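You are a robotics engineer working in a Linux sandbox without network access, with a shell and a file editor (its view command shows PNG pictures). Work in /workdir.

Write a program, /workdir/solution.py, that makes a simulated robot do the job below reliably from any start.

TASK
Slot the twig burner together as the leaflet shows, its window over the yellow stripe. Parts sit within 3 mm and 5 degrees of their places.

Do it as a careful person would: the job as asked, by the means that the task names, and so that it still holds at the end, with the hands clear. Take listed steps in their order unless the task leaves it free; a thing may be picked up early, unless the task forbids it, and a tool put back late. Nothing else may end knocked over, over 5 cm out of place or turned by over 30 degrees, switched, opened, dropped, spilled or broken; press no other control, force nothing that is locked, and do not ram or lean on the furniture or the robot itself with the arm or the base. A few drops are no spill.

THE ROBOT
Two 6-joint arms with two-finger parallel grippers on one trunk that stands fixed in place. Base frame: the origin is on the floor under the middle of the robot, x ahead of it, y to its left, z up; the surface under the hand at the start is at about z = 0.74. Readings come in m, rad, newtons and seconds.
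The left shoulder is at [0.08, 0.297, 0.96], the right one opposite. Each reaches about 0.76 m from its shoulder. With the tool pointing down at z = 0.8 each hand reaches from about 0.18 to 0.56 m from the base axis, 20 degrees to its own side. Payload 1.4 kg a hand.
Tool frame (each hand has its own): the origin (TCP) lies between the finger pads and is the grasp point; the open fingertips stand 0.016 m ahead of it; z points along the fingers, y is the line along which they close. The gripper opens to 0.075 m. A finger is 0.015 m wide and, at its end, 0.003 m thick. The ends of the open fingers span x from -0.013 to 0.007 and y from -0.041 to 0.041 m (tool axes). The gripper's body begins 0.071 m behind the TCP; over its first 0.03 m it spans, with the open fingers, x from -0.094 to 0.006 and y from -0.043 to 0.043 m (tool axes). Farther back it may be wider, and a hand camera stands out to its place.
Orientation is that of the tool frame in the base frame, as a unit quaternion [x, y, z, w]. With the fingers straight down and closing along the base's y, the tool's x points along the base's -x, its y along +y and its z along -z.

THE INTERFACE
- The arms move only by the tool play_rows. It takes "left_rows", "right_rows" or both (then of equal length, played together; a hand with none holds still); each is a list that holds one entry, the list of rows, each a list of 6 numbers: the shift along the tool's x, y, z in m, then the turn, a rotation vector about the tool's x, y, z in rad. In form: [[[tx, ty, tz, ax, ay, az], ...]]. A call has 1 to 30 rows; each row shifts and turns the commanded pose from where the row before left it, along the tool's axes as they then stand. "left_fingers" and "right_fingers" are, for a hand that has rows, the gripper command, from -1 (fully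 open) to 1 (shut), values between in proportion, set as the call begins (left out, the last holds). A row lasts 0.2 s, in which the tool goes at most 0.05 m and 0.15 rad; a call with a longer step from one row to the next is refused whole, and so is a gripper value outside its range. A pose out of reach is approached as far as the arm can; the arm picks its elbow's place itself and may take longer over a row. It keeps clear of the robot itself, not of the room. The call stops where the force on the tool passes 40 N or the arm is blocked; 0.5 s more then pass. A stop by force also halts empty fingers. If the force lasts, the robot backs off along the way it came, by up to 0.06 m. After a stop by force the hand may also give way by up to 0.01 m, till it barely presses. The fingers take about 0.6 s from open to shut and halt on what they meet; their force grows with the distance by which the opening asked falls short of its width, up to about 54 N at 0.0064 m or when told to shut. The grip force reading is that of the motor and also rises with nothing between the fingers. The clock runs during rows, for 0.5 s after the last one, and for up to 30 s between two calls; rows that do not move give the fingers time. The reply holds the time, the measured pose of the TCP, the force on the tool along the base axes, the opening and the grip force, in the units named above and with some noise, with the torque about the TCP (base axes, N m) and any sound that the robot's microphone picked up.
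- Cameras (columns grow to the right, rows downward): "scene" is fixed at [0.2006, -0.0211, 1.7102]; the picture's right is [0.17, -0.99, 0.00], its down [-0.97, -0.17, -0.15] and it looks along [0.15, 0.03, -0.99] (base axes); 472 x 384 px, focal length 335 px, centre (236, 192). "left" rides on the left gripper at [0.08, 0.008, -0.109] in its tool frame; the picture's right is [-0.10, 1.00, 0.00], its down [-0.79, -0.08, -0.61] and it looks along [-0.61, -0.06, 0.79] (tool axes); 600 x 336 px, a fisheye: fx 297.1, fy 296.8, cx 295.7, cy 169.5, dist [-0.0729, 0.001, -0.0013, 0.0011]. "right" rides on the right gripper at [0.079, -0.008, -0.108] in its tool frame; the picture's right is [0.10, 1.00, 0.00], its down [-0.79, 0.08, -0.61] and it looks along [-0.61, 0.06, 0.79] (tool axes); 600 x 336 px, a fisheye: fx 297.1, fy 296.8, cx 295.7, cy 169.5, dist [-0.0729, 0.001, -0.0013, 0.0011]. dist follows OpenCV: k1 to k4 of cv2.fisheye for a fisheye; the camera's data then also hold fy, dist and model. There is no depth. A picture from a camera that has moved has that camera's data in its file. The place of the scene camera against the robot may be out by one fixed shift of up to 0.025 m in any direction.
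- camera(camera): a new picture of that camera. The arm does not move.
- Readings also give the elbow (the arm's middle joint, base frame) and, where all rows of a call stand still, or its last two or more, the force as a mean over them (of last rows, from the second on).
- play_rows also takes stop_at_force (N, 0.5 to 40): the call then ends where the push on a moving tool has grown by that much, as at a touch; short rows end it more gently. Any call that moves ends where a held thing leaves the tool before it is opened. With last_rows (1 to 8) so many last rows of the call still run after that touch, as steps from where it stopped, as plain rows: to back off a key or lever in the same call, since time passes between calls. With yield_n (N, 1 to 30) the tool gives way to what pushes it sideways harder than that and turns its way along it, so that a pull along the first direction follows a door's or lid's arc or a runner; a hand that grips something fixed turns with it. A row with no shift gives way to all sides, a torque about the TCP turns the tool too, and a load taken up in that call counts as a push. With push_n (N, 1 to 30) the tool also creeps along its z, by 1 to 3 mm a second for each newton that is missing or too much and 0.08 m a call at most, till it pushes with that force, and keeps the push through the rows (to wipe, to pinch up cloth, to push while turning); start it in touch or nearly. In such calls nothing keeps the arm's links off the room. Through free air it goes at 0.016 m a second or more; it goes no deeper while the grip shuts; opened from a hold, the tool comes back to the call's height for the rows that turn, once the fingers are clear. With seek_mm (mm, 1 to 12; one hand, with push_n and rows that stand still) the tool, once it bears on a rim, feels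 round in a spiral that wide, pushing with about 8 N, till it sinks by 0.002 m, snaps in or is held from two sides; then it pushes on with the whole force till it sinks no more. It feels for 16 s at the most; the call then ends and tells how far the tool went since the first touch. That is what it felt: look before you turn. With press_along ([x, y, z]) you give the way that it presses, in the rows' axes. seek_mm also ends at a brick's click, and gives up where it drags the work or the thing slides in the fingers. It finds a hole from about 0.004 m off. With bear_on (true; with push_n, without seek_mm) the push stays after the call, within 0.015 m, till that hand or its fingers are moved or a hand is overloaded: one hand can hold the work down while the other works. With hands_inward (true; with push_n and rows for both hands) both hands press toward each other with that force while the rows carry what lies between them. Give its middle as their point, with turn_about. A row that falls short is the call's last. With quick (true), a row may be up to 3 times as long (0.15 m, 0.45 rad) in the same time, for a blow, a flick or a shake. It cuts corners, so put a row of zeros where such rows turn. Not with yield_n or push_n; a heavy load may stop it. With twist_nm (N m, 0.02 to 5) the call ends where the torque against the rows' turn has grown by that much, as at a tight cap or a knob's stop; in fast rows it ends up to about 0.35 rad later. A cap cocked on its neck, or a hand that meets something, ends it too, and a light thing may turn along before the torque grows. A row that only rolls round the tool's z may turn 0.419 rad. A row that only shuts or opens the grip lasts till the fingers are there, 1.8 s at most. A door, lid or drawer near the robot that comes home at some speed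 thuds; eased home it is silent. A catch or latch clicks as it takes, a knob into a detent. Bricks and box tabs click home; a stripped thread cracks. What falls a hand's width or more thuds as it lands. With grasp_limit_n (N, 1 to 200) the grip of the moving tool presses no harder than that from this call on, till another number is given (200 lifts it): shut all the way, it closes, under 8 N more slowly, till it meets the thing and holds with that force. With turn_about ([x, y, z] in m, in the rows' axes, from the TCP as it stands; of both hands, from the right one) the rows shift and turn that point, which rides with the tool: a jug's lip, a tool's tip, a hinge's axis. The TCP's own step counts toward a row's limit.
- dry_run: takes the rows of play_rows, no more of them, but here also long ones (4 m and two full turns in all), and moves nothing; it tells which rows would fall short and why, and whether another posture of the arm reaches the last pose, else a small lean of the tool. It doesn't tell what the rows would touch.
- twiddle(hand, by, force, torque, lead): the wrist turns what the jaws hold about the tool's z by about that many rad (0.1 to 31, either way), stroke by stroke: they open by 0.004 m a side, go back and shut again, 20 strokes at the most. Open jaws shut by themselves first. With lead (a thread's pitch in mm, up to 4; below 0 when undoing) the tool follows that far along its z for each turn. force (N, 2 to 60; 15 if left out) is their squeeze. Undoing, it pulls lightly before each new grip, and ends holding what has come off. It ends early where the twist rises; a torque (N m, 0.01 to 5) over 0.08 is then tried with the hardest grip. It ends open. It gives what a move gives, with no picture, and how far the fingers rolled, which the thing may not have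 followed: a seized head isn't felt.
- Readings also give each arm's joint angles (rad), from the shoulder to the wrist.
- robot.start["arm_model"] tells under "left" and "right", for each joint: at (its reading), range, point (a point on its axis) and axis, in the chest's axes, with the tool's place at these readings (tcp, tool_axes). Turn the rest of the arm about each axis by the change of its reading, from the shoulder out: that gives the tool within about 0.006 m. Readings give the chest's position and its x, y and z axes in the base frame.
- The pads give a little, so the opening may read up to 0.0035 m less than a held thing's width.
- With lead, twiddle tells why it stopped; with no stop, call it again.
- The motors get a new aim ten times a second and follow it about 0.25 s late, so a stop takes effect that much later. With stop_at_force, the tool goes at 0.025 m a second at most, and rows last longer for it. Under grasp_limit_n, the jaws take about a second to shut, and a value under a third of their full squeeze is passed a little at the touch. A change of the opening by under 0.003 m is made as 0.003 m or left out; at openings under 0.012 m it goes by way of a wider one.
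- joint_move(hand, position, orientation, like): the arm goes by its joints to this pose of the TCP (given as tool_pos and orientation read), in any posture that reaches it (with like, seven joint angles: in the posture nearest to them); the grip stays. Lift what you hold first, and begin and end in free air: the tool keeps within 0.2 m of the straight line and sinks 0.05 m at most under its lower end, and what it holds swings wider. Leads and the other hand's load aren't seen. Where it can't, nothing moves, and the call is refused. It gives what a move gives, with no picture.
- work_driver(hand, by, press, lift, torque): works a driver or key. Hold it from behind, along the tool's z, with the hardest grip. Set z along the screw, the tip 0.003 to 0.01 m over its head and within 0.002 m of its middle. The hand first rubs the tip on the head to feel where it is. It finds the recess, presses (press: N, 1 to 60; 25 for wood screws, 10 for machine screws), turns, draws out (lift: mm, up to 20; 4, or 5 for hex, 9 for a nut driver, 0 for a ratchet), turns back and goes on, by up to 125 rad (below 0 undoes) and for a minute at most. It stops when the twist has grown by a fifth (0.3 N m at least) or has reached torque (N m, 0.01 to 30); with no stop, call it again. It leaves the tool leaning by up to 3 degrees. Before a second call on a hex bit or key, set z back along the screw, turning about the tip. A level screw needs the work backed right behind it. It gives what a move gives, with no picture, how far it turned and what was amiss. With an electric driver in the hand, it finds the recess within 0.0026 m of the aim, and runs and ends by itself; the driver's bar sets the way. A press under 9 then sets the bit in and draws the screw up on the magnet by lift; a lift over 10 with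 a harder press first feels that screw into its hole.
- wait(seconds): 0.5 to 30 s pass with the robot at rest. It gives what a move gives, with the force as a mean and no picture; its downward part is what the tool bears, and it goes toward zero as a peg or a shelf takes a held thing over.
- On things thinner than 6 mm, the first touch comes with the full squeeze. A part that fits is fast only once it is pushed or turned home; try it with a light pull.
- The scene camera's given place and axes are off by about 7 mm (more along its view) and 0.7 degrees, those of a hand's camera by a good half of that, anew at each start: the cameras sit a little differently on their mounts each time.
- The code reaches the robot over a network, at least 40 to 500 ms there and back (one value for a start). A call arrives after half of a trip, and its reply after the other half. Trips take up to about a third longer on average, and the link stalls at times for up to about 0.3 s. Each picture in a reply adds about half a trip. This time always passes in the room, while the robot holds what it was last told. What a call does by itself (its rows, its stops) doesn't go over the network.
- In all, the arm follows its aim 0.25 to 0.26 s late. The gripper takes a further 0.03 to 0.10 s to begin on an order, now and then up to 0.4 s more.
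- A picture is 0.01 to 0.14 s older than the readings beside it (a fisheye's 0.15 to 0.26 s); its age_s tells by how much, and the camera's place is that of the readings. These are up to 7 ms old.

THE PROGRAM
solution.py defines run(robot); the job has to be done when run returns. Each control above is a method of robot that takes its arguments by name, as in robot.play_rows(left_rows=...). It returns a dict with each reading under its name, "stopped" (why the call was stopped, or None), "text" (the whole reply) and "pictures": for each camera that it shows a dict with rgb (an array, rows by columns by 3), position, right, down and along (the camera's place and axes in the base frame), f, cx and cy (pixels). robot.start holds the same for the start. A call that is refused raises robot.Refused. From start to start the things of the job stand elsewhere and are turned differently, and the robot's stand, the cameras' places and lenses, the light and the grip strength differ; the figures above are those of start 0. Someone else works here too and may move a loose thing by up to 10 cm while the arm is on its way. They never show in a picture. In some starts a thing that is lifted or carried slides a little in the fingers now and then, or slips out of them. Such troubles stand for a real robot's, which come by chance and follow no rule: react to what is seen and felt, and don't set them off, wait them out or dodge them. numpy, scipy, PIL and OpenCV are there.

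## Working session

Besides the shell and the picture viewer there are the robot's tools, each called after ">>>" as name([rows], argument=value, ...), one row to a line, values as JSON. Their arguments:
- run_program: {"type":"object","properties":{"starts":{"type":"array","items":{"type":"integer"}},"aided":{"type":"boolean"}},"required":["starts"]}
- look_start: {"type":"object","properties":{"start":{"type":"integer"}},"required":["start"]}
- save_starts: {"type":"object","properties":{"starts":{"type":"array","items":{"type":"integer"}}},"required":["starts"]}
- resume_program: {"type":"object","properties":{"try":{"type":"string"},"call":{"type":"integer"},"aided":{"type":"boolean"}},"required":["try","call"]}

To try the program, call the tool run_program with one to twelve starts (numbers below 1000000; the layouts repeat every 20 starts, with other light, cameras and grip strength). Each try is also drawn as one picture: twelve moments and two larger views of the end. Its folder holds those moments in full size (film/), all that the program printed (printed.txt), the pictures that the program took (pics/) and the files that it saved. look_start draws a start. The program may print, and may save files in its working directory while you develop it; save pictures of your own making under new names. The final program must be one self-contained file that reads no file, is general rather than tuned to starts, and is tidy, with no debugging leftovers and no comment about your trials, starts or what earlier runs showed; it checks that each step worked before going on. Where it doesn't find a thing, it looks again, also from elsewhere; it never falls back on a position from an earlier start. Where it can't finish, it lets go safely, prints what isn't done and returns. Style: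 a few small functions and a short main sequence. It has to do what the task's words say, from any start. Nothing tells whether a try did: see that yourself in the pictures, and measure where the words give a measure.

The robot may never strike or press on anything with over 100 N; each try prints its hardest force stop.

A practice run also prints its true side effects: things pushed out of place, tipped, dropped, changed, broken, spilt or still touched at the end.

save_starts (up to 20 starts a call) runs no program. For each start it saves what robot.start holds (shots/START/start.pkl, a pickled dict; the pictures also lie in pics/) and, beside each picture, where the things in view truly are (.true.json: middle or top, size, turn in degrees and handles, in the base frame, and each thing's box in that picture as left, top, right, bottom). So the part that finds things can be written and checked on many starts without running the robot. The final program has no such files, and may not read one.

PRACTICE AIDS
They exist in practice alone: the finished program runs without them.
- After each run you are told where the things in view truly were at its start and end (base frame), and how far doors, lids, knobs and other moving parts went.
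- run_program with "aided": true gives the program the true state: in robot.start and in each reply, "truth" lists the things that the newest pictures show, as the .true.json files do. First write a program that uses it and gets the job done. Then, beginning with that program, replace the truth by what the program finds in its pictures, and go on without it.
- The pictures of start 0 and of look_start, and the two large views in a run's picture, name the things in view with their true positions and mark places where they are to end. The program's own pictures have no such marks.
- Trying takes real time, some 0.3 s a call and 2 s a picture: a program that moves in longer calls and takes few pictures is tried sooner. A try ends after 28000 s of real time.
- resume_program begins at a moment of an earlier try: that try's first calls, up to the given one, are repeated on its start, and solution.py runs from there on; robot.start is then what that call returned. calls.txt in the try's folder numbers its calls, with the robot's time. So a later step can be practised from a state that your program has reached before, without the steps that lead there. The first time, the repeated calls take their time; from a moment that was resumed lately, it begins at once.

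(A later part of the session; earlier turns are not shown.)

```bash
cd /workdir && cat src/20_picture.py src/30_belief.py src/35_part.py
```

```text
# ---------------------------------------------------------------- pictures

class Picture:
    """A picture with its lens."""

    def __init__(self, data):
        self.data = data
        axes = Rotation.from_matrix(np.array([data['right'], data['down'], data['along']]).T).as_matrix()
        self.given = pose(data['position'], axes)
        self.rgb = np.asarray(data['rgb'], np.float32)
        self.height, self.width = self.rgb.shape[:2]
        red, green, blue = np.moveaxis(255 * (self.rgb / 255) ** 2.2, 2, 0)
        tint = cv2.GaussianBlur(np.dstack([red - blue, red + blue - 2 * green]), (0, 0), 0.7)
        self.tones = np.dstack([(red + green + blue) / 3, tint[..., 0] * 0.7, tint[..., 1] * 0.3])

    def project(self, points):
        """Pixels of points that are given in the camera's frame."""
        d, flat = self.data, points[..., :2]
        if 'dist' not in d:
            return flat / np.maximum(points[..., 2:], 1e-3) * d['f'] + (d['cx'], d['cy'])
        radius = np.linalg.norm(flat, axis=-1, keepdims=True) + 1e-12
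        angle = np.arctan2(radius, points[..., 2:])
        bent = angle * np.polyval(np.r_[d['dist'][::-1], 1], np.minimum(angle, 1.5) ** 2)
        return flat / radius * bent * (d['f'], d['fy']) + (d['cx'], d['cy'])

    def shows(self, pixels, border=3):
        u, v = pixels[..., 0], pixels[..., 1]
        inside = (u > border) & (v > border) & (u < self.width - 1 - border) & (v < self.height - 1 - border)
        if 'dist' in self.data:
            inside &= np.hypot(u - self.data['cx'], v - self.data['cy']) < 296 - border
        return inside

    def read(self, image, pixels):
        flat = pixels.reshape(len(pixels), -1, 2).astype(np.float32)
        values = cv2.remap(image, flat, None, cv2.INTER_LINEAR, borderMode=cv2.BORDER_REPLICATE)
        return values.reshape(pixels.shape[:-1] + image.shape[2:])


class Edges:
    """The edge pieces of a shape that a picture should show, and the steps of tone found across each."""

    def __init__(self, picture, shape, place, others):
        """`place` is the shape's pose in the camera's frame; `others` lists shapes with such poses."""
        eye = inverse(place)[:3, 3]
        sight = unit(eye - shape.point)
        faces = np.c_[shape.face[shape.edge], shape.beside[shape.edge]]
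        facing = np.where(faces >= 0, np.sum(shape.normal[faces] * sight[:, None], 2), -1)
        points = carry(place, shape.point)
        pixel = picture.project(points)
        along = picture.project(carry(place, shape.point + shape.reach)) - pixel
        keep = np.flatnonzero((facing.max(1) > 0.02) & picture.shows(pixel) & (np.linalg.norm(along, axis=1) > 1))
        for other, other_place in others:
            back = inverse(other_place)
            keep = keep[~other.hides(back[:3, 3], carry(back, points[keep]))]
        self.picture, self.index, self.pixel, self.along = picture, keep, pixel[keep], along[keep]
        self.across = unit(self.along) @ np.array([[0, 1], [-1, 0]])
        moved = [picture.project(points[keep] + 1e-5 * axis) for axis in place[:3, :3].T]
        slope = np.stack([np.sum((m - self.pixel) * self.across, 1) / 1e-5 for m in moved], 1)
        self.slope = np.c_[slope, np.cross(shape.point[keep], slope)]

    def search(self, span, most=6):
        """Finds the strongest steps within `span` pixels of each piece."""
        offsets = np.arange(-np.ceil(span) - 3, np.ceil(span) + 3.1, 0.5)
        grid = (self.pixel[:, None, None] + offsets[:, None, None] * self.across[:, None, None]
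                + np.linspace(-0.8, 0.8, 5)[:, None] * self.along[:, None, None])
        profile = self.picture.read(self.picture.tones, grid).mean(2)
        change = 2 * gaussian_filter1d(profile, 1.2, axis=1, order=1)
        size = np.linalg.norm(change, axis=2) * self.picture.shows(grid[:, :, 2], 1)
        level = 2.2 * gaussian_filter1d(profile[..., 0], 3, axis=1)[:, 1:-1] + 6
        before, here, after = size[:, :-2], size[:, 1:-1], size[:, 2:]
        peaks = np.where((here > before) & (here >= after) & (before > 0) & (after > 0), here / level, 0)
        spot = offsets[1:-1] + 0.25 * (before - after) / np.minimum(before - 2 * here + after, -1e-9)
        order = np.argsort(-peaks, axis=1)[:, :most]
        self.size = np.take_along_axis(peaks, order, 1)
        self.offset = np.where(self.size > 0, np.take_along_axis(spot, order, 1), 1e3)
        self.worth = self.size ** 3 / (self.size ** 3 + 0.02 ** 3)
        self.worth *= np.sqrt(self.size / (self.size.max(1, keepdims=True) + 1e-9))

    def weights(self, steps, blur):
        miss = self.offset - (steps @ self.slope.T)[..., None]
        return miss, self.worth * np.exp(-0.5 * np.minimum((miss / blur) ** 2, 50))

    def match(self, spread, rng):
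        """The step of the shape, drawn from the covariance `spread`, that best lays its edges on the picture's."""
        wide = np.sqrt(np.sum(self.slope @ spread * self.slope, 1))
        span = np.clip(3 * np.percentile(wide, 80), 3, 45)
        self.search(span, int(4 + span / 4))
        root = np.linalg.cholesky(spread + 1e-14 * np.eye(6))
        prior = np.linalg.inv(root @ root.T)
        blur = np.clip(span / 10, 0.8, 2.5)
        line = np.arange(-span - 3, span + 3, 0.5)
        table = np.log1p(4 * np.sum(self.worth[:, None] * np.exp(-0.5 * ((self.offset[:, None] - line[:, None]) / blur) ** 2), 2))
        draws = rng.normal(size=(int(300 * span), 6))
        cell = np.clip((draws @ (self.slope @ root).T - line[0]) * 2 + 0.5, 0, len(line) - 1).astype(int)
        rough = table[np.arange(len(table)), cell].sum(1) / 4 - 0.5 * np.sum(draws ** 2, 1)
        steps = np.vstack([np.zeros(6), draws[np.argsort(-rough)[:30]] @ root.T])
        for blur in np.r_[np.geomspace(blur, 0.6, 7), 0.6, 0.6]:
            miss, near = self.weights(steps, blur)
            share = near / (near.sum(2, keepdims=True) + 0.15)
            firm = np.einsum('hn,ni,nj->hij', share.sum(2), self.slope, self.slope, optimize=True) / (2 * blur) ** 2
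            pull = np.sum(share * miss, 2) @ self.slope / (2 * blur) ** 2 - steps @ prior
            steps = steps + np.linalg.solve(firm + prior, pull[..., None])[..., 0]
        miss, near = self.weights(steps, 0.6)
        score = np.log1p(4 * near.sum(2)).sum(1) / 4 - 0.5 * np.sum(steps @ prior * steps, 1)
        best = score.argmax()
        self.step, self.firm = steps[best], firm[best]
        self.share = near[best] / (near[best].sum(1, keepdims=True) + 0.15)
        self.quality = self.share.sum(1).mean()
        apart = np.sqrt(np.mean(((steps - self.step) @ self.slope.T) ** 2, 1)) > 1
        self.lead = score[best] - score[apart].max(initial=-np.inf)



# ---------------------------------------------------------------- what is known, and how well

def doubt(shift, turn):
    """Six standard deviations from one or three in mm and one or three in degrees."""
    return np.r_[np.broadcast_to(shift, 3) * MM, np.broadcast_to(turn, 3) * DEG]


class Belief:
    """A Kalman filter over the errors of the arms and of the bodies' poses."""

    def __init__(self):
        self.cover = np.zeros((0, 0))
        self.members = []

    def enrol(self, member, doubts):
        first = len(self.cover)
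        self.cover = block_diag(self.cover, np.diag(np.square(doubts)))
        self.members.append(member)
        return np.arange(first, len(self.cover))

    def slopes(self, cells=(), values=None):
        """How six numbers change with each of the errors."""
        result = np.zeros((6, len(self.cover)))
        result[:, list(cells)] = np.eye(6, len(cells)) if values is None else values
        return result

    def spread(self, slopes):
        return slopes @ self.cover @ slopes.T

    def rewrite(self, cells, slopes, fresh):
        """Makes the errors in these cells a linear function of all errors, plus a fresh covariance."""
        self.cover[cells] = slopes @ self.cover
        self.cover[:, cells] = self.cover @ slopes.T
        self.cover[np.ix_(cells, cells)] += fresh

    def learn(self, expect, seen, firm):
        """Takes in a pose seen with the information `firm`; `expect` gives the believed pose and its slopes."""
        total = np.zeros(len(self.cover))
        for _ in range(3):
            place, slopes = expect()
            gain = self.cover @ slopes.T @ np.linalg.solve(np.eye(6) + firm @ self.spread(slopes), firm)
            change = gain @ (slopes @ total - step_of(inverse(seen) @ place)) - total
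            total += change
            for member in self.members:
                member.correct(change[member.cells])
        self.cover -= gain @ slopes @ self.cover
        self.cover = (self.cover + self.cover.T) / 2


class Body:
    """A rigid thing on the table or in a hand. Its frame lies under its middle, x along its length."""

    def __init__(self, belief, name, shape):
        self.belief, self.name, self.shape = belief, name, shape
        self.holder, self.place = None, None
        self.cells = belief.enrol(self, np.zeros(6))

    def correct(self, step):
        if self.place is not None:
            self.place = stepped(self.place, step)

    @property
    def pose(self):
        return self.holder.tool @ self.place if self.holder else self.place

    def slopes(self):
        own = self.belief.slopes(self.cells, adjoint(self.pose))
        return own + self.holder.slopes() if self.holder else own

    def put(self, place, doubts, on=None):
        """Believes it to be at this place in the base frame, or in the frame of the body that it stands on."""
        self.holder, self.place = None, place if on is None else on.pose @ place
        slopes = self.belief.slopes() if on is None else adjoint(inverse(self.place)) @ on.slopes()
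        self.belief.rewrite(self.cells, slopes, np.diag(doubts ** 2))

    def loosen(self, doubts, about=(0, 0, 0)):
        """Allows for a shift, and for a turn about a point of its own frame."""
        lever = adjoint(pose(about)) * doubts
        self.belief.cover[np.ix_(self.cells, self.cells)] += lever @ lever.T

    def hand_to(self, holder):
        """From now on it moves with this arm, or with none."""
        now, slopes = self.pose, self.slopes() - (holder.slopes() if holder else 0)
        self.holder, self.place = holder, inverse(holder.tool) @ now if holder else now
        self.belief.rewrite(self.cells, adjoint(inverse(now)) @ slopes, 0)


class Part(Body):
    """A part of the burner. Lengths are given in mm."""

    def __init__(self, belief, name, shape, seat, entry, hold, span, weight, yaws=(0, 180)):
        """`seat` is x, y, z and yaw on the foot plate, `entry` the way from first contact down to it,
        `hold` how far the fingertips reach below its top and `span` its width between them."""
        super().__init__(belief, name, shape)
        self.seat = pose(np.array(seat[:3]) * MM, seat[3] * DEG * Z)
        self.entry, self.hold, self.span, self.weight, self.yaws = entry * MM, hold * MM, span * MM, weight, yaws
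        self.height = 2 * shape.half[2]
        self.comb, self.done = None, False

    def grip(self, yaw, pitch):
        """The tool's pose in the part's frame."""
        tips = 7.3 * MM * np.sin(pitch * DEG) + 14 * MM * np.cos(pitch * DEG)
        level = self.height - self.hold + tips
        return pose(turn=yaw * DEG * Z) @ pointing((-4 * MM * np.sin(pitch * DEG), 0, level), 0, pitch)

    def balls(self):
        radius = np.clip(self.shape.half.min() * 1.3, 10 * MM, 14 * MM)
        inner = np.maximum(self.shape.half - radius * 0.6, 0)
        spots = np.stack(np.meshgrid(*[np.linspace(-h, h, int(h / 0.013) + 1 + (h > 0)) for h in inner]), -1).reshape(-1, 3)
        return np.c_[spots + self.shape.middle, np.full(len(spots), radius)]


def make_parts(belief):
    """The parts in the leaflet's order."""
    def make(*args, **more):
        return Part(belief, *args, **more)

    liner, side = Shape(block(-41, 41, -6.5, 6.5, 0, 114)), sheet(SIDE_PLATE)
    return [make('fire grate', grate_shape(), (0, 0, 4, 0), 8, 13, 52, 2),
            make('left liner', liner, (0, 36.2, 4, 0), 8, 24, 13, 2),
            make('right liner', liner, (0, -36.2, 4, 0), 8, 24, 13, 2),
            make('right side plate', side, (0, -48, 4.5, 0), 7.5, 12, 3, 3),
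            make('left side plate', side, (0, 48, 4.5, 0), 7.5, 12, 3, 3),
            make('plain plate', sheet(END_PLATE), (48, 0, 12, 90), 110, 20, 3, 3),
            make('window plate', sheet(END_PLATE, [WINDOW]), (-48, 0, 12, 90), 110, 20, 3, 3),
            make('flue top', flue_shape(), (0, 0, 122, 0), 7, 12, 55.4, 3, yaws=(0, 180, 90, 270)),
            make('lower pot bar', sheet(LOWER_BAR), (0, 0, 129, 0), 13, 14, 3, 0.7),
            make('upper pot bar', sheet(UPPER_BAR), (0, 0, 129, 90), 33, 14, 3, 0.7)]


def make_combs(belief, parts):
    """The combs, each with the y of the slot in which a part stands."""
    combs = []
    for name, size, gap, slots in (('liner comb', (90, 100, 24), 14.5, {1: 26, 2: -26}),
                                   ('plate comb', (130, 135, 32), 4.5, {3: 54, 4: 18, 5: -18, 6: -54}),
                                   ('bar comb', (70, 75, 18), 4.5, {8: 20, 9: -20})):
        combs.append(Body(belief, name, comb_shape(*size, slots.values(), gap)))
        for index, y in slots.items():
            parts[index].comb, parts[index].slot = combs[-1], pose((0, y * MM, 6 * MM))
    return combs
```

```bash
cd /workdir && cat src/40_arm.py src/50_bench.py
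```

```text
# ---------------------------------------------------------------- arms

JOINTS = [0, 1, 3, 4, 5, 6]
HAND_BALLS = np.array([(x, y, -80, 24) for x in (-75, -45, -12) for y in (-40, 0, 40)]
                      + [(-44, 0, -122, 38), (82, 0, -112, 22), (50, 0, -118, 12), (20, 0, -118, 12)]) * MM
FINGER_BALLS = np.array([(3, 1, 9, 7), (-1, 2, -4, 10), (-4, 5, -22, 13), (-24, 4, -24, 13),
                         (-8, 11, -46, 17), (-40, 9, -46, 17), (-70, 9, -56, 17)]) * MM


class Chain:
    """The joints of an arm. Its methods take many postures or poses at a time."""

    def __init__(self, start, side):
        model = start['arm_model'][side]
        chest = pose(start['chest position'], np.array(start['chest axes']).T)
        self.at, self.limits = np.array(model['at'])[JOINTS], np.array(model['range'])[JOINTS]
        self.points = carry(chest, np.array(model['point'])[JOINTS])
        self.axes = unit(np.array(model['axis'])[JOINTS] @ chest[:3, :3].T)
        self.tool = chest @ pose(model['tcp'], Rotation.from_matrix(np.array(model['tool_axes']).T).as_matrix())
        self.crossed = np.cross(self.axes[:, None], -np.eye(3))

    def forward(self, angles):
        """The tool's pose, and a point on each joint's axis with its direction."""
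        turn = (angles - self.at)[..., None, None]
        joints = np.zeros(angles.shape + (4, 4)) + np.eye(4)
        joints[..., :3, :3] += np.sin(turn) * self.crossed + (1 - np.cos(turn)) * (self.crossed @ self.crossed)
        joints[..., :3, 3] = self.points - np.einsum('...jab,jb->...ja', joints[..., :3, :3], self.points)
        for j in range(1, 6):
            joints[..., j, :, :] = joints[..., j - 1, :, :] @ joints[..., j, :, :]
        points, axes = (np.einsum('...jab,jb->...ja', joints[..., :3, :3], v) for v in (self.points, self.axes))
        return joints[..., 5, :, :] @ self.tool, points + joints[..., :3, 3], axes

    def solve(self, goals, near=None):
        """The joint angles for these poses, and how far each posture stays from the ends of the arm's range."""
        goals = np.asarray(goals)
        if near is None:
            ahead = goals[..., :3, 3] - self.points[0]
            heading = np.arctan2(ahead[..., 1], ahead[..., 0])
            facing = np.arctan2(-goals[..., 0, 1], goals[..., 1, 1])
            roll = (heading - facing + np.pi) % (2 * np.pi) - np.pi
            near = np.stack([heading, roll], -1) @ np.eye(6)[[0, 5]] * self.axes[0, 2] + (0, 0.5, 1.5, 0.8, 1.57, 0)
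        angles = np.zeros(goals.shape[:-2] + (6,)) + near
        for _ in range(20):
            tool, points, axes = self.forward(angles)
            turn = Rotation.from_matrix(goals[..., :3, :3] @ np.swapaxes(tool[..., :3, :3], -1, -2)).as_rotvec()
            miss = np.concatenate([goals[..., :3, 3] - tool[..., :3, 3], turn], -1)
            if np.abs(miss).max() < 1e-6:
                break
            rates = np.concatenate([np.cross(axes, tool[..., None, :3, 3] - points), axes], -1)
            step = np.linalg.solve(rates @ np.swapaxes(rates, -1, -2) + 1e-5 * np.eye(6), rates @ miss[..., None])[..., 0]
            angles += step / np.maximum(1, np.abs(step).max(-1, keepdims=True) / 0.4)
        stretch = np.linalg.norm(points[..., 3, :] - points[..., 1, :], axis=-1)
        full = np.linalg.norm(np.diff(self.points[1:4], axis=0), axis=1).sum()
        room = np.minimum(np.minimum(angles - self.limits[:, 0], self.limits[:, 1] - angles).min(-1), (full - stretch) * 10)
        return angles, np.where(np.abs(miss).max(-1) < 1e-4, room, -1)


class Arm:
    """An arm with its camera. `read` is the tool's pose as the motors tell it, `tool` as it is believed to be."""

    ERRORS = np.r_[np.full(6, 0.02),                    # joint offsets
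                   0, 0.003, 0.004, 0.015, 0.02, 0.01,  # sag for each N m of weight
                   np.full(6, 0.001),                   # backlash
                   np.full(6, 0.0012),                  # what changes with each move
                   doubt(3, 0.3),                       # the shoulder's place
                   doubt((3, 3, 5), 0.3)]               # the camera's place

    def __init__(self, robot, belief, side):
        self.robot, self.belief, self.side = robot, belief, side
        self.chain = Chain(robot.start, side)
        self.cells = belief.enrol(self, self.ERRORS)
        self.errors = np.zeros(len(self.cells))
        self.errors[12] = 0.002
        self.angles, self.lash, self.held = self.chain.at, np.zeros(6), None
        self.take(robot.start)
        self.aim = self.read
        self.mount = inverse(self.read) @ Picture(robot.start['pictures'][side]).given

    def correct(self, change):
        self.errors += change
        self.refresh()

    def bends(self, angles):
        """How the joints' true angles differ from these readings with each of the errors."""
        tool, points, axes = self.chain.forward(angles)
        centres = np.vstack([(points[1:3] + points[2:4]) / 2, points[4:], carry(tool, (-0.044, 0, -0.08)), tool[:3, 3]])
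        weights = np.r_[15, 10, 5, 4, 7, self.held.weight if self.held else 0]
        torque = [axes[j] @ np.cross(centres - points[j], -Z)[max(j - 1, 0):].T @ weights[max(j - 1, 0):] for j in range(6)]
        return np.hstack([np.eye(6), np.diag(torque), np.diag(self.lash), np.eye(6)])

    def refresh(self):
        shoulder = pose(self.chain.points[0])
        self.base = stepped(shoulder, self.errors[24:30]) @ inverse(shoulder)
        bent, points, axes = self.chain.forward(self.angles + self.bend @ self.errors[:24])
        self.tool = self.base @ bent @ inverse(self.chain.forward(self.angles)[0]) @ self.read
        self.rates = np.hstack([np.c_[np.cross(points, axes), axes].T @ self.bend, adjoint(shoulder)])

    def slopes(self):
        return self.belief.slopes(self.cells[:30], self.rates)

    def camera(self):
        """The camera's believed pose and its slopes."""
        place = stepped(self.tool @ self.mount, self.errors[30:])
        return place, self.slopes() + self.belief.slopes(self.cells[30:], adjoint(place))

    def take(self, reply):
        self.reply = reply
        self.opening = reply[self.side + '_width']
        self.shape = hand_shape(self.opening / MM)
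        self.arrive(pose(reply[self.side + '_tool_pos'], Rotation.from_quat(reply[self.side + '_orientation']).as_matrix()))

    def arrive(self, read):
        """Notes a new reading; the farther the joints went, the less of their last error holds."""
        angles = self.chain.solve(read, self.angles)[0]
        went, self.angles, self.read = angles - self.angles, angles, read
        self.lash = np.clip(self.lash - went / 0.0022, -1, 1)
        kept = np.exp(-np.abs(went) / 0.01 - np.abs(went).max() / 0.03)
        passing, offsets = self.cells[18:24], self.cells[:6]
        self.errors[18:24] *= kept
        self.belief.rewrite(passing, self.belief.slopes(passing, np.diag(kept)), np.diag((1 - kept ** 2) * self.ERRORS[18:24] ** 2))
        self.belief.cover[offsets, offsets] += np.abs(went) * 0.0015 ** 2
        self.bend = self.bends(angles)
        self.refresh()

    def posture(self, goal):
        """The readings of the joints at which the tool truly is at this pose."""
        angles = self.chain.solve(inverse(self.base) @ goal)[0]
        return angles - self.bends(angles) @ self.errors[:24]

    def play(self, aims, rest=1, opening=None, **options):
        """Plays one row to each of these poses and tells whether they all ran."""
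        aims = [self.aim] + list(aims)
        rows = [step_of(inverse(a) @ b).tolist() for a, b in zip(aims, aims[1:])] + [[0.] * 6] * rest
        if opening is not None:
            options[self.side + '_fingers'] = float(np.clip(1 - opening / 0.0375, -1, 1))
        for first in range(0, len(rows), 30):
            self.take(self.robot.play_rows(**{self.side + '_rows': [rows[first:first + 30]]}, **options))
            if self.reply['stopped'] or 'out of reach' in self.reply['text']:
                self.aim = self.read
                return False
        self.aim = aims[-1]
        return True

    def travel(self, postures, pace=0.035, **options):
        """Goes through these postures by the joints."""
        way = [self.chain.solve(self.aim, self.angles)[0]] + list(postures)
        aims = []
        for a, b in zip(way, way[1:]):
            tools = self.chain.forward(np.linspace(a, b, 9))[0]
            steps = np.array([step_of(step) for step in inverse(tools[:-1]) @ tools[1:]])
            need = max(np.linalg.norm(steps[:, :3], axis=1).max() / pace, np.linalg.norm(steps[:, 3:], axis=1).max() / 0.13)
            aims += list(self.chain.forward(np.linspace(a, b, int(8 * need) + 2)[1:])[0])
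        return self.play(aims, **options)

    def nudged(self, goal):
        """The aim that moves the tool from where it is to this pose nearby."""
        return self.aim @ inverse(self.tool) @ goal

    def glide(self, goal, pace=0.015, **options):
        """Goes straight toward this pose, by as much as it now lacks."""
        step = step_of(inverse(self.tool) @ goal)
        count = int(max(np.linalg.norm(step[:3]) / pace, np.linalg.norm(step[3:]) / 0.08)) + 1
        return self.play(between(self.aim, self.nudged(goal), count), **options)

    def settle(self, goal, within=1.2 * MM, tries=4):
        """Corrects what the soft joints leave over."""
        for _ in range(tries):
            miss = step_of(inverse(self.tool) @ goal)
            if np.linalg.norm(miss * (1, 1, 1, 0.08, 0.08, 0.08)) < within:
                break
            self.glide(goal)

    def grip(self, opening, **options):
        self.play([], rest=4, opening=opening, **options)

    def balls(self, angles, opening, load=None):
        """Balls (x, y, z, radius) round the arm and round a load, given in the tool's frame, in many postures."""
        tool, points, _ = self.chain.forward(angles + self.bend @ self.errors[:24])
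        finger = FINGER_BALLS + (0, opening / 2, 0, 0)
        hand = np.vstack([finger, finger * (1, -1, 1, 1), HAND_BALLS] + ([] if load is None else [load]))
        links = [points[..., j, :] * (1 - t) + points[..., j + 1, :] * t for j in (1, 2) for t in np.arange(1, 6) / 5]
        links = np.stack(links[2:] + [points[..., 4, :]], -2)
        centres = np.concatenate([links, hand[:, :3] @ np.swapaxes(tool[..., :3, :3], -1, -2) + tool[..., None, :3, 3]], -2)
        radii = np.r_[np.full(links.shape[-2], 0.046), hand[:, 3]]
        return np.concatenate([carry(self.base, centres), np.broadcast_to(radii[:, None], centres.shape[:-1] + (1,))], -1)


# ---------------------------------------------------------------- looking

SIGHT_FLOOR = np.diag(doubt(0.08, 0.04) ** 2)


class Bench:
    """The robot and the things before it."""

    def __init__(self, robot):
        self.robot, self.belief, self.rng = robot, Belief(), np.random.default_rng(1)
        self.arms = [Arm(robot, self.belief, side) for side in ('left', 'right')]
        self.foot = Body(self.belief, 'foot plate', foot_shape())
        self.parts = make_parts(self.belief)
        self.combs = make_combs(self.belief, self.parts)
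        self.lenses = {arm: Picture(robot.start['pictures'][arm.side]) for arm in self.arms}

    @property
    def bodies(self):
        return [body for body in [self.foot] + self.combs + self.parts if body.place is not None]

    def other(self, arm):
        return self.arms[1 - self.arms.index(arm)]

    def covers(self, camera, but=None):
        """The shapes that may hide something, with their poses in the camera's frame."""
        back = inverse(camera)
        return ([(body.shape, back @ body.pose) for body in self.bodies if body is not but]
                + [(arm.shape, back @ arm.tool) for arm in self.arms if arm is not but])

    def snap(self, arm):
        picture = Picture(self.robot.camera(camera=arm.side)['pictures'][arm.side])
        arm.arrive(picture.given @ inverse(arm.mount))
        return picture

    def sight(self, picture, arm, body):
        """Matches a body, or the arm's own fingers, to a picture and learns from it.
        Tells whether it was there, or None if too little of it can be seen."""
        def expect():
            camera, slopes = arm.camera()
            place = arm.tool if body is arm else body.pose
            return inverse(camera) @ place, adjoint(inverse(place)) @ (body.slopes() - slopes)

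        place, slopes = expect()
        spread = self.belief.spread(slopes) + 4 * SIGHT_FLOOR
        covers = self.covers(arm.camera()[0], body)
        for turn in range(4):
            edges = Edges(picture, body.shape, place, covers + [(body.shape, place)])
            if len(edges.index) < 12:
                return None
            edges.match(spread, self.rng)
            place = stepped(place, edges.step)
            spread = inverse(edges.firm / 60 + inverse(spread))
            if np.abs(edges.slope @ edges.step).max() < 1.5:
                break
        self.last = edges
        if edges.quality < 0.5:
            return False
        self.belief.learn(expect, place, np.linalg.solve(np.eye(6) + edges.firm @ SIGHT_FLOOR, edges.firm))
        return True

    def look(self, arm, *bodies):
        """Takes a picture and sights the foot plate and these bodies; tells for each whether it was there."""
        picture = self.snap(arm)
        return {body: self.sight(picture, arm, body) for body in dict.fromkeys((self.foot,) + bodies)}

    def blur(self, arm, tool, bodies, focus):
        """How unsure the bodies' poses round a point would stay after a picture from this pose of the tool."""
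        camera = tool @ inverse(arm.tool) @ arm.camera()[0]
        covers = self.covers(camera, arm) + [(arm.shape, inverse(camera) @ tool)]
        total = 0
        for body in bodies:
            slope = Edges(self.lenses[arm], body.shape, inverse(camera) @ body.pose, covers).slope
            lever = adjoint(pose(-carry(inverse(body.pose), focus)))
            left = lever @ inverse(slope.T @ slope / 2 + np.diag(doubt(3, 3) ** -2)) @ lever.T
            total += np.diag(left) @ (1, 1, 0.5, 0.002, 0.002, 0.003)
        return np.sqrt(total)
```

```bash
cd /workdir && cat src/60_plan.py src/70_job.py devtail.py build.py
```

```text
# ---------------------------------------------------------------- planning

ROOM = [((0.5, 0, TABLE - 0.5), (1, 1, 0.5)),          # the table
        ((-0.1, 0, 0.826), (0.262, 0.45, 0.028)),      # the deck that carries the arms
        ((0, 0, 1), (0.07, 0.07, 1))]                  # the mast


def clearance(bench, arm, balls, skip=(), keep_out=()):
    """How far each set of balls stays from the room, the standing bodies and the other arm."""
    boxes = [(pose(middle), half) for middle, half in ROOM] + bench.fixtures
    boxes += [(body.pose @ pose(body.shape.middle), body.shape.half) for body in bench.bodies
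              if body.holder is not arm and body not in skip]
    gap = np.full(balls.shape[:-1], 1.)
    for place, half in boxes:
        out = np.abs(carry(inverse(place), balls[..., :3])) - half
        gap = np.minimum(gap, np.linalg.norm(np.maximum(out, 0), axis=-1) + np.minimum(out.max(-1), 0))
    other = bench.other(arm)
    for ball in np.vstack([other.balls(other.angles, other.opening), *keep_out]):
        gap = np.minimum(gap, np.linalg.norm(balls[..., :3] - ball[:3], axis=-1) - ball[3])
    return (gap - balls[..., 3]).min(-1)


def load_of(arm):
    if arm.held:
        balls = arm.held.balls()
        return np.c_[carry(arm.held.place, balls[:, :3]), balls[:, 3]]


def waypoints(bench, arm, ends):
    """Postures above and behind the ends of a way and between them, with the hand tilted as at the ends."""
    tools = arm.chain.forward(ends)[0]
    middles = [pose((tools[0, :3, 3] + tools[1, :3, 3]) / 2, tool[:3, :3]) for tool in tools]
    vias = []
    for tool in list(tools) + middles:
        back = unit((arm.chain.points[0] - tool[:3, 3]) * (1, 1, 0))
        vias += [pose(up * Z + away * back) @ tool for up in (0.025, 0.05, 0.09, 0.13, 0.18) for away in (0, 0.05, 0.11)]
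    for _ in range(40):
        point = bench.rng.uniform((0.22, -0.35, 0.9), (0.5, 0.35, 1.06))
        vias.append(pose(point, tools[bench.rng.integers(2), :3, :3]))
    angles, room = arm.chain.solve(vias)
    return angles[room > 0.08]


def route(bench, arm, goal, opening):
    """The postures of a short free way to this posture, or None."""
    def gaps(angles):
        return clearance(bench, arm, arm.balls(angles, opening, load_of(arm)))

    ends = np.array([arm.angles, goal])
    spots, tight = arm.chain.forward(ends)[0][:, :3, 3], gaps(ends)
    for margin in (0.022, 0.012):
        vias = waypoints(bench, arm, ends)
        nodes = np.vstack([ends, vias[gaps(vias) > margin]])
        length = np.linalg.norm((nodes[:, None] - nodes) * (4, 4, 3, 2, 1.5, 1), axis=2) + 0.3
        free = set()
        while True:
            before = dijkstra(length, indices=0, return_predecessors=True)[1]
            if before[1] < 0:
                break
            way = [1]
            while way[0]:
                way.insert(0, before[way[0]])
            for a, b in set(zip(way, way[1:])) - free:
                angles = np.linspace(nodes[a], nodes[b], int(length[a, b] * 8) + 3)
                gone = np.linalg.norm(arm.chain.forward(angles)[0][:, None, :3, 3] - spots, axis=2)
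                if np.any(gaps(angles) < np.minimum(margin, (tight - 0.002 + 0.15 * gone).min(1))):
                    length[a, b] = length[b, a] = 0
                    break
                free.add((a, b))
            else:
                return nodes[way[1:]]


def go(bench, arm, goal, opening=None):
    """Takes the tool to this pose through free air."""
    way = route(bench, arm, arm.posture(goal), max(arm.opening, opening or 0))
    if way is None:
        raise Trouble(f'no free way for the {arm.side} hand')
    if not arm.travel(way, pace=0.025 if arm.held else 0.04, rest=2, opening=opening):
        raise Trouble(f'the {arm.side} arm was stopped on its way')


def park(bench, arm):
    side = np.sign(arm.chain.points[0, 1])
    goal = pointing((0.29, 0.41 * side, 1), 15 * side, 10)
    if np.linalg.norm(arm.tool[:3, 3] - goal[:3, 3]) > 0.04:
        go(bench, arm, goal)


def watch(bench, arm, bodies, focus, keep_out=()):
    """Takes the arm's camera to where it sees these bodies best round a point."""
    tools = []
    for yaw in range(-165, 181, 15):
        for pitch in range(0, 61, 12):
            for distance, tilt in ((0.16, 18), (0.2, 12), (0.2, 24), (0.25, 18), (0.25, 30), (0.32, 24)):
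                spot = arm.mount[:3, 3] + distance * np.array([-np.sin(tilt * DEG), 0, np.cos(tilt * DEG)])
                tools.append(pointing(focus, yaw, pitch) @ pose(-spot))
    tools = np.array(tools)
    angles, room = arm.chain.solve(tools)
    tools, angles = tools[room > 0.12], angles[room > 0.12]
    free = clearance(bench, arm, arm.balls(angles, 0.075), keep_out=keep_out) > 0.02
    tools = bench.rng.permutation(tools[free])[:70]
    for tool in sorted(tools, key=lambda tool: bench.blur(arm, tool, bodies, focus))[:8]:
        if route(bench, arm, arm.posture(tool), 0.075) is not None:
            return go(bench, arm, tool, 0.075)
    raise Trouble(f'no place from which the {arm.side} camera can watch')


def grips(bench, part, seat):
    """The ways to take a part and set it on this seat, the best first: arm, tool in the part's frame, seat."""
    found = []
    options = [(yaw, flip, pitch) for yaw in part.yaws for flip in (0, 180) for pitch in range(-10, 56, 5)]
    holds = np.array([part.grip(yaw, pitch) for yaw, _, pitch in options])
    seats = np.array([seat @ pose(turn=flip * DEG * Z) for _, flip, _ in options])
    lift = part.comb.shape.half[2] * 2 + 0.005 if part.comb else 0.03
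    tools = np.stack([part.pose @ holds, raised(part.pose @ holds, lift), seats @ holds,
                      raised(seats @ holds, part.entry + 0.012)], 1)
    for arm in bench.arms:
        angles, room = arm.chain.solve(tools.reshape(-1, 4, 4))
        body = np.delete(arm.balls(angles, 0.04), np.arange(9, 9 + 2 * len(FINGER_BALLS)), 1)
        gap = clearance(bench, arm, body, [part]).reshape(-1, 4).min(1)
        room = room.reshape(-1, 4).min(1)
        for (yaw, _, pitch), hold, place, r, g in zip(options, holds, seats, room, gap):
            if r > 0.04 and g > 0.004:
                cost = abs(pitch - 15) / 30 + 6 * max(0.25 - r, 0) + 60 * max(0.02 - g, 0) + 0.5 * (yaw % 180 > 0)
                found.append((cost, arm, hold, place, (yaw, pitch, round(r, 2), round(g, 3))))
    return [way[1:] for way in sorted(found, key=lambda way: way[0])]


# ---------------------------------------------------------------- the job

def survey(bench):
    for arm in bench.arms:
        bench.sight(bench.lenses[arm], arm, arm)
        park(bench, arm)
    for arm in bench.arms:
        side = np.sign(arm.chain.points[0, 1])
        for point, yaw, pitch in (((0.36, 0.2, 0.99), 0, 0), ((0.36, 0.12, 0.99), -40, 10)):
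            go(bench, arm, pointing(np.multiply(point, (1, side, 1)), yaw * side, pitch))
            bench.look(arm, arm, *bench.combs, *bench.parts)
        park(bench, arm)


def pick(bench, part):
    ways = grips(bench, part, bench.foot.pose @ part.seat)
    if not ways:
        raise Trouble(f'no grip for the {part.name}')
    arm, hold, seat, info = ways[0]
    print(part.name, arm.side, info)
    park(bench, bench.other(arm))
    around = (part.comb, part) if part.comb else (part,)
    watch(bench, arm, [part], carry(part.pose, part.height * Z))
    bench.look(arm, *around)
    opening = min(part.span + (0.02 if part.comb else 0.024), 0.075)
    go(bench, arm, raised(part.pose @ hold, part.hold + 0.03), opening)
    bench.look(arm, *around)
    arm.glide(raised(part.pose @ hold, part.hold + 0.006))
    arm.settle(raised(part.pose @ hold, part.hold + 0.006))
    arm.glide(part.pose @ hold)
    arm.settle(part.pose @ hold)
    bench.look(arm, *around)
    arm.settle(part.pose @ hold)
    arm.grip(0)
    note('gripped', arm, part)
    part.hand_to(arm)
    arm.held = part
    part.seat = inverse(bench.foot.pose) @ seat
    part.loosen(doubt(1.5, 1.5), part.height * Z)
    arm.glide(raised(arm.tool, 0.04), rest=2)
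    bench.look(arm, part)
    note('lifted', arm, part)
    return arm


def fit(bench, arm, part):
    def goal(height):
        return raised(bench.foot.pose @ part.seat, height) @ inverse(part.place)

    other = bench.other(arm)
    go(bench, arm, goal(part.entry + 0.025))
    bench.look(arm, part)
    below = [arm.balls(arm.posture(goal(height)), 0.03, load_of(arm)) for height in (0, part.entry / 2, part.entry + 0.05)]
    watch(bench, other, [part, bench.foot], carry(bench.foot.pose @ part.seat, part.entry * Z), below)
    done = [body for body in bench.parts if body.done]
    bench.look(other, part, *done)
    checkpoint(bench, 'fit ' + part.name)
    for attempt in range(4):
        arm.glide(goal(part.entry + 0.004))
        arm.settle(goal(part.entry + 0.003))
        bench.look(arm, part)
        bench.look(other, part)
        arm.settle(goal(part.entry + 0.003), 0.5 * MM, 8)
        note('hover', arm, part)
        arm.glide(goal(-0.003), pace=0.003, rest=2)
        part.loosen(doubt(0.5, 0.5), part.height * Z)
        bench.look(arm, part)
        bench.look(other, part)
        note('down', arm, part)
        if (inverse(bench.foot.pose @ part.seat) @ part.pose)[2, 3] < min(part.entry - 0.003, 0.01):
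            break
    else:
        raise Trouble(f'the {part.name} does not go in')
    arm.grip(min(part.span + 0.012, 0.075))
    arm.held = None
    part.hand_to(None)
    part.loosen(doubt((1, 1, 2), 1.5))
    arm.glide(raised(arm.tool, 0.045))
    bench.look(other, part)
    bench.look(arm, part)
    note('left', arm, part)
    part.done = True
    park(bench, other)


def run(robot):
    bench = Bench(robot)
    find(bench)
    survey(bench)
    for part in bench.parts:
        checkpoint(bench, 'pick ' + part.name)
        fit(bench, pick(bench, part), part)


# ================================================================ development only
import pickle, time, traceback, base64, zlib
np.set_printoptions(precision=1, suppress=True, linewidth=220)
DEV = dict(calls=0, pics=0, looks=[], marks=[], bench=None, log=open('log.txt', 'w'), truth={})
def say(*a): print(*a, file=DEV['log'], flush=True)
def snapshot(b):
    def keep(o): return {k: (v.copy() if isinstance(v, np.ndarray) else v) for k, v in vars(o).items() if isinstance(v, (np.ndarray, float, int, bool, str)) or v is None}
    A = [dict(keep(a), chain=keep(a.chain), reply={k: v for k, v in a.reply.items() if k not in ('pictures', 'truth', 'arm_model')}, held=a.held and a.held.name) for a in b.arms]
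    B = [dict(keep(o), holder=o.holder and o.holder.side) for o in [b.foot] + b.combs + b.parts]
    return dict(arms=A, bodies=B, cover=b.belief.cover.copy(), fixtures=list(b.fixtures), extra=keep(b))
def restore(b, s):
    bodies = [b.foot] + b.combs + b.parts
    for a, d in zip(b.arms, s['arms']):
        d = dict(d); vars(a.chain).update(d.pop('chain')); held = d.pop('held')
        vars(a).update({k: (v.copy() if isinstance(v, np.ndarray) else v) for k, v in d.items()}); a.held = next((o for o in bodies if o.name == held), None); a.shape = hand_shape(a.opening / MM)
    for o, d in zip(bodies, s['bodies']):
        vars(o).update({k: v for k, v in d.items() if k in ('place', 'done') or k in KEEP}); o.holder = next((a for a in b.arms if a.side == d['holder']), None)
        if 'seat' in d and d['seat'][:2, 0] @ o.seat[:2, 0] < 0: o.seat = o.seat @ pose(turn=np.pi * Z)
    b.belief.cover = s['cover'].copy(); b.fixtures = s['fixtures']; vars(b).update(s['extra'])
KEEP = ('fitted',)
def checkpoint(b, name):
    DEV['marks'].append((name, DEV['calls'], snapshot(b))); say('== mark', name, 'call', DEV['calls'])
def note(tag, arm, part):
    b = DEV['bench']; e = step_of(inverse(b.foot.pose @ part.seat) @ part.pose)
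    sd = np.sqrt(np.diag(b.belief.spread(adjoint(inverse(part.pose)) @ (part.slopes() - b.foot.slopes()))))
    g = step_of(pose(part.height * Z) @ inverse(pose(part.height * Z))) if not part.holder else None
    say('  >', tag, 'off', e[:3] / MM, e[3:] / DEG, 'sd', sd[:3] / MM, sd[3:] / DEG, 'F', np.array(arm.reply.get(arm.side + '_mean force', arm.reply[arm.side + '_contact_force'])), 'w', arm.opening, 'lag', (arm.read - arm.aim)[:3, 3] / MM,
        'tcp in part', (inverse(part.pose) @ arm.tool)[:3, 3] / MM, 'call', DEV['calls'])
class Spy:
    def __init__(s, robot): s.robot = robot; s.start = robot.start; s.Refused = robot.Refused
    def __getattr__(s, name):
        def call(**kw):
            r = getattr(s.robot, name)(**kw); DEV['calls'] += 1
            for x in r.get('truth') or []: DEV['truth'].setdefault(x['name'], {})[DEV['calls']] = DEV['truth'].get(x['name'], {}).get(DEV['calls'], []) + [x]
            if name == 'camera': DEV['pics'] += 1
            odd = [l for l in r['text'].split('\n') if not l.startswith(('left', 'right', 'time_s', 'chest', 'truth'))]
            if name != 'camera' and (r['stopped'] or any(odd)): say('  !', DEV['calls'], name, r['stopped'], ' '.join(odd)[:400])
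            return r
        return call
_snap, _sight = Bench.snap, Bench.sight
def snap(b, arm):
    p = _snap(b, arm); DEV['looks'].append(dict(call=DEV['calls'], side=arm.side, state=snapshot(b), data=p.data, seen=[]))
    say(''); print('look', len(DEV['looks']) - 1, arm.side[0], end=' ', file=DEV['log'])
    return p
def sight(b, picture, arm, body, *a, **k):
    b.last = None; before = inverse(arm.camera()[0]) @ (arm.tool if body is arm else body.pose)
    r = _sight(b, picture, arm, body, *a, **k); e = b.last
    d = step_of(inverse(before) @ inverse(arm.camera()[0]) @ (arm.tool if body is arm else body.pose))
    name = getattr(body, 'name', 'fingers')
    if e is not None:
        print(f"| {name} {'ok' if r else 'NO'} n{len(e.index)} q{e.quality:.2f} d{np.linalg.norm(d[:3]) / MM:.1f}/{np.linalg.norm(d[3:]) / DEG:.1f}", end=' ', file=DEV['log'])
        if DEV['looks']: DEV['looks'][-1]['seen'].append((name, r, e.pixel + e.across * (e.slope @ e.step)[:, None], e.along, e.share.sum(1)))
    return r
Bench.snap, Bench.sight = snap, sight
_say = say
def say(*a): _say('\n' + a[0], *a[1:]) if a[0] and DEV.get('open') else _say(*a); DEV['open'] = not a[0]
_init = Bench.__init__
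def init(b, robot):
    if RESUME:
        s = pickle.loads(zlib.decompress(base64.b64decode(RESUME))); robot.start = s['start']; DEV['calls'] = s['call']
    _init(b, robot); DEV['bench'] = b
    if RESUME: restore(b, s['state'])
Bench.__init__ = init
def aided_find(b):
    for arm in b.arms: park(b, arm)
    T = {}
    for x in b.robot.start['truth'] + b.robot.camera(camera='scene')['truth']: T[x['name']] = x
    def W(x): return pose(np.r_[np.array(x['centre'][:2]) + b.rng.normal(size=2) * .004, TABLE], (x['yaw'] + 90 + b.rng.normal() * 2) * DEG * Z)
    for o in [b.foot] + b.combs + [p for p in b.parts if not p.comb]: o.put(W(T['burner foot plate' if o is b.foot else o.name]), doubt((6, 6, .2), (.1, .1, 3)))
    for p in b.parts:
        if p.comb: p.put(p.slot, doubt((1.5, .4, .3), (.7, .2, .3)), p.comb)
    b.fixtures = [(W(T['leaflet']) @ pose((0.03, 0, .13)), (.065, .21, .135))]
if 'find' not in globals(): find = aided_find; Bench.fixtures = []
_run = run
def run(robot):
    spy = Spy(robot); t = time.process_time()
    try: (RESUME_RUN if RESUME else _run)(spy)
    except Exception: say(traceback.format_exc()); print(traceback.format_exc()[-600:])
    start = {k: v for k, v in spy.start.items() if k != 'truth'}
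    pickle.dump(dict(start=start, looks=DEV['looks'], marks=DEV['marks'], truth=DEV['truth']), open('dev.pkl', 'wb'))
    print('calls', DEV['calls'], 'pics', DEV['pics'], 'cpu', round(time.process_time() - t))
"""build.py [final] | [resume TRY MARK script]"""
import sys,glob,pickle,base64,zlib,numpy as np
src=''.join(open(f).read() for f in sorted(glob.glob('/workdir/src/[0-8]*.py')))
if sys.argv[1:2]!=['final']:
    extra='RESUME = None\n'
    if sys.argv[1:2]==['resume']:
        d=pickle.load(open(glob.glob(f'/workdir/runs/{sys.argv[2]}*/dev.pkl')[0],'rb'))
        name,call,state=[m for m in d['marks'] if m[0]==sys.argv[3]][-1]
        for p in d['start']['pictures'].values(): p['rgb']=np.zeros_like(p['rgb'])
        extra='RESUME = %r\nMARK = %r\n'%(base64.b64encode(zlib.compress(pickle.dumps(dict(start=d['start'],state=state,call=call)))).decode(),name)+open(sys.argv[4]).read()
        print('call',call)
    elif sys.argv[1:2]==['with']: extra+=open(sys.argv[2]).read()
    src+='\n'+extra+open('/workdir/devtail.py').read()
open('/workdir/solution.py','w').write(src); compile(src,'s','exec')
```

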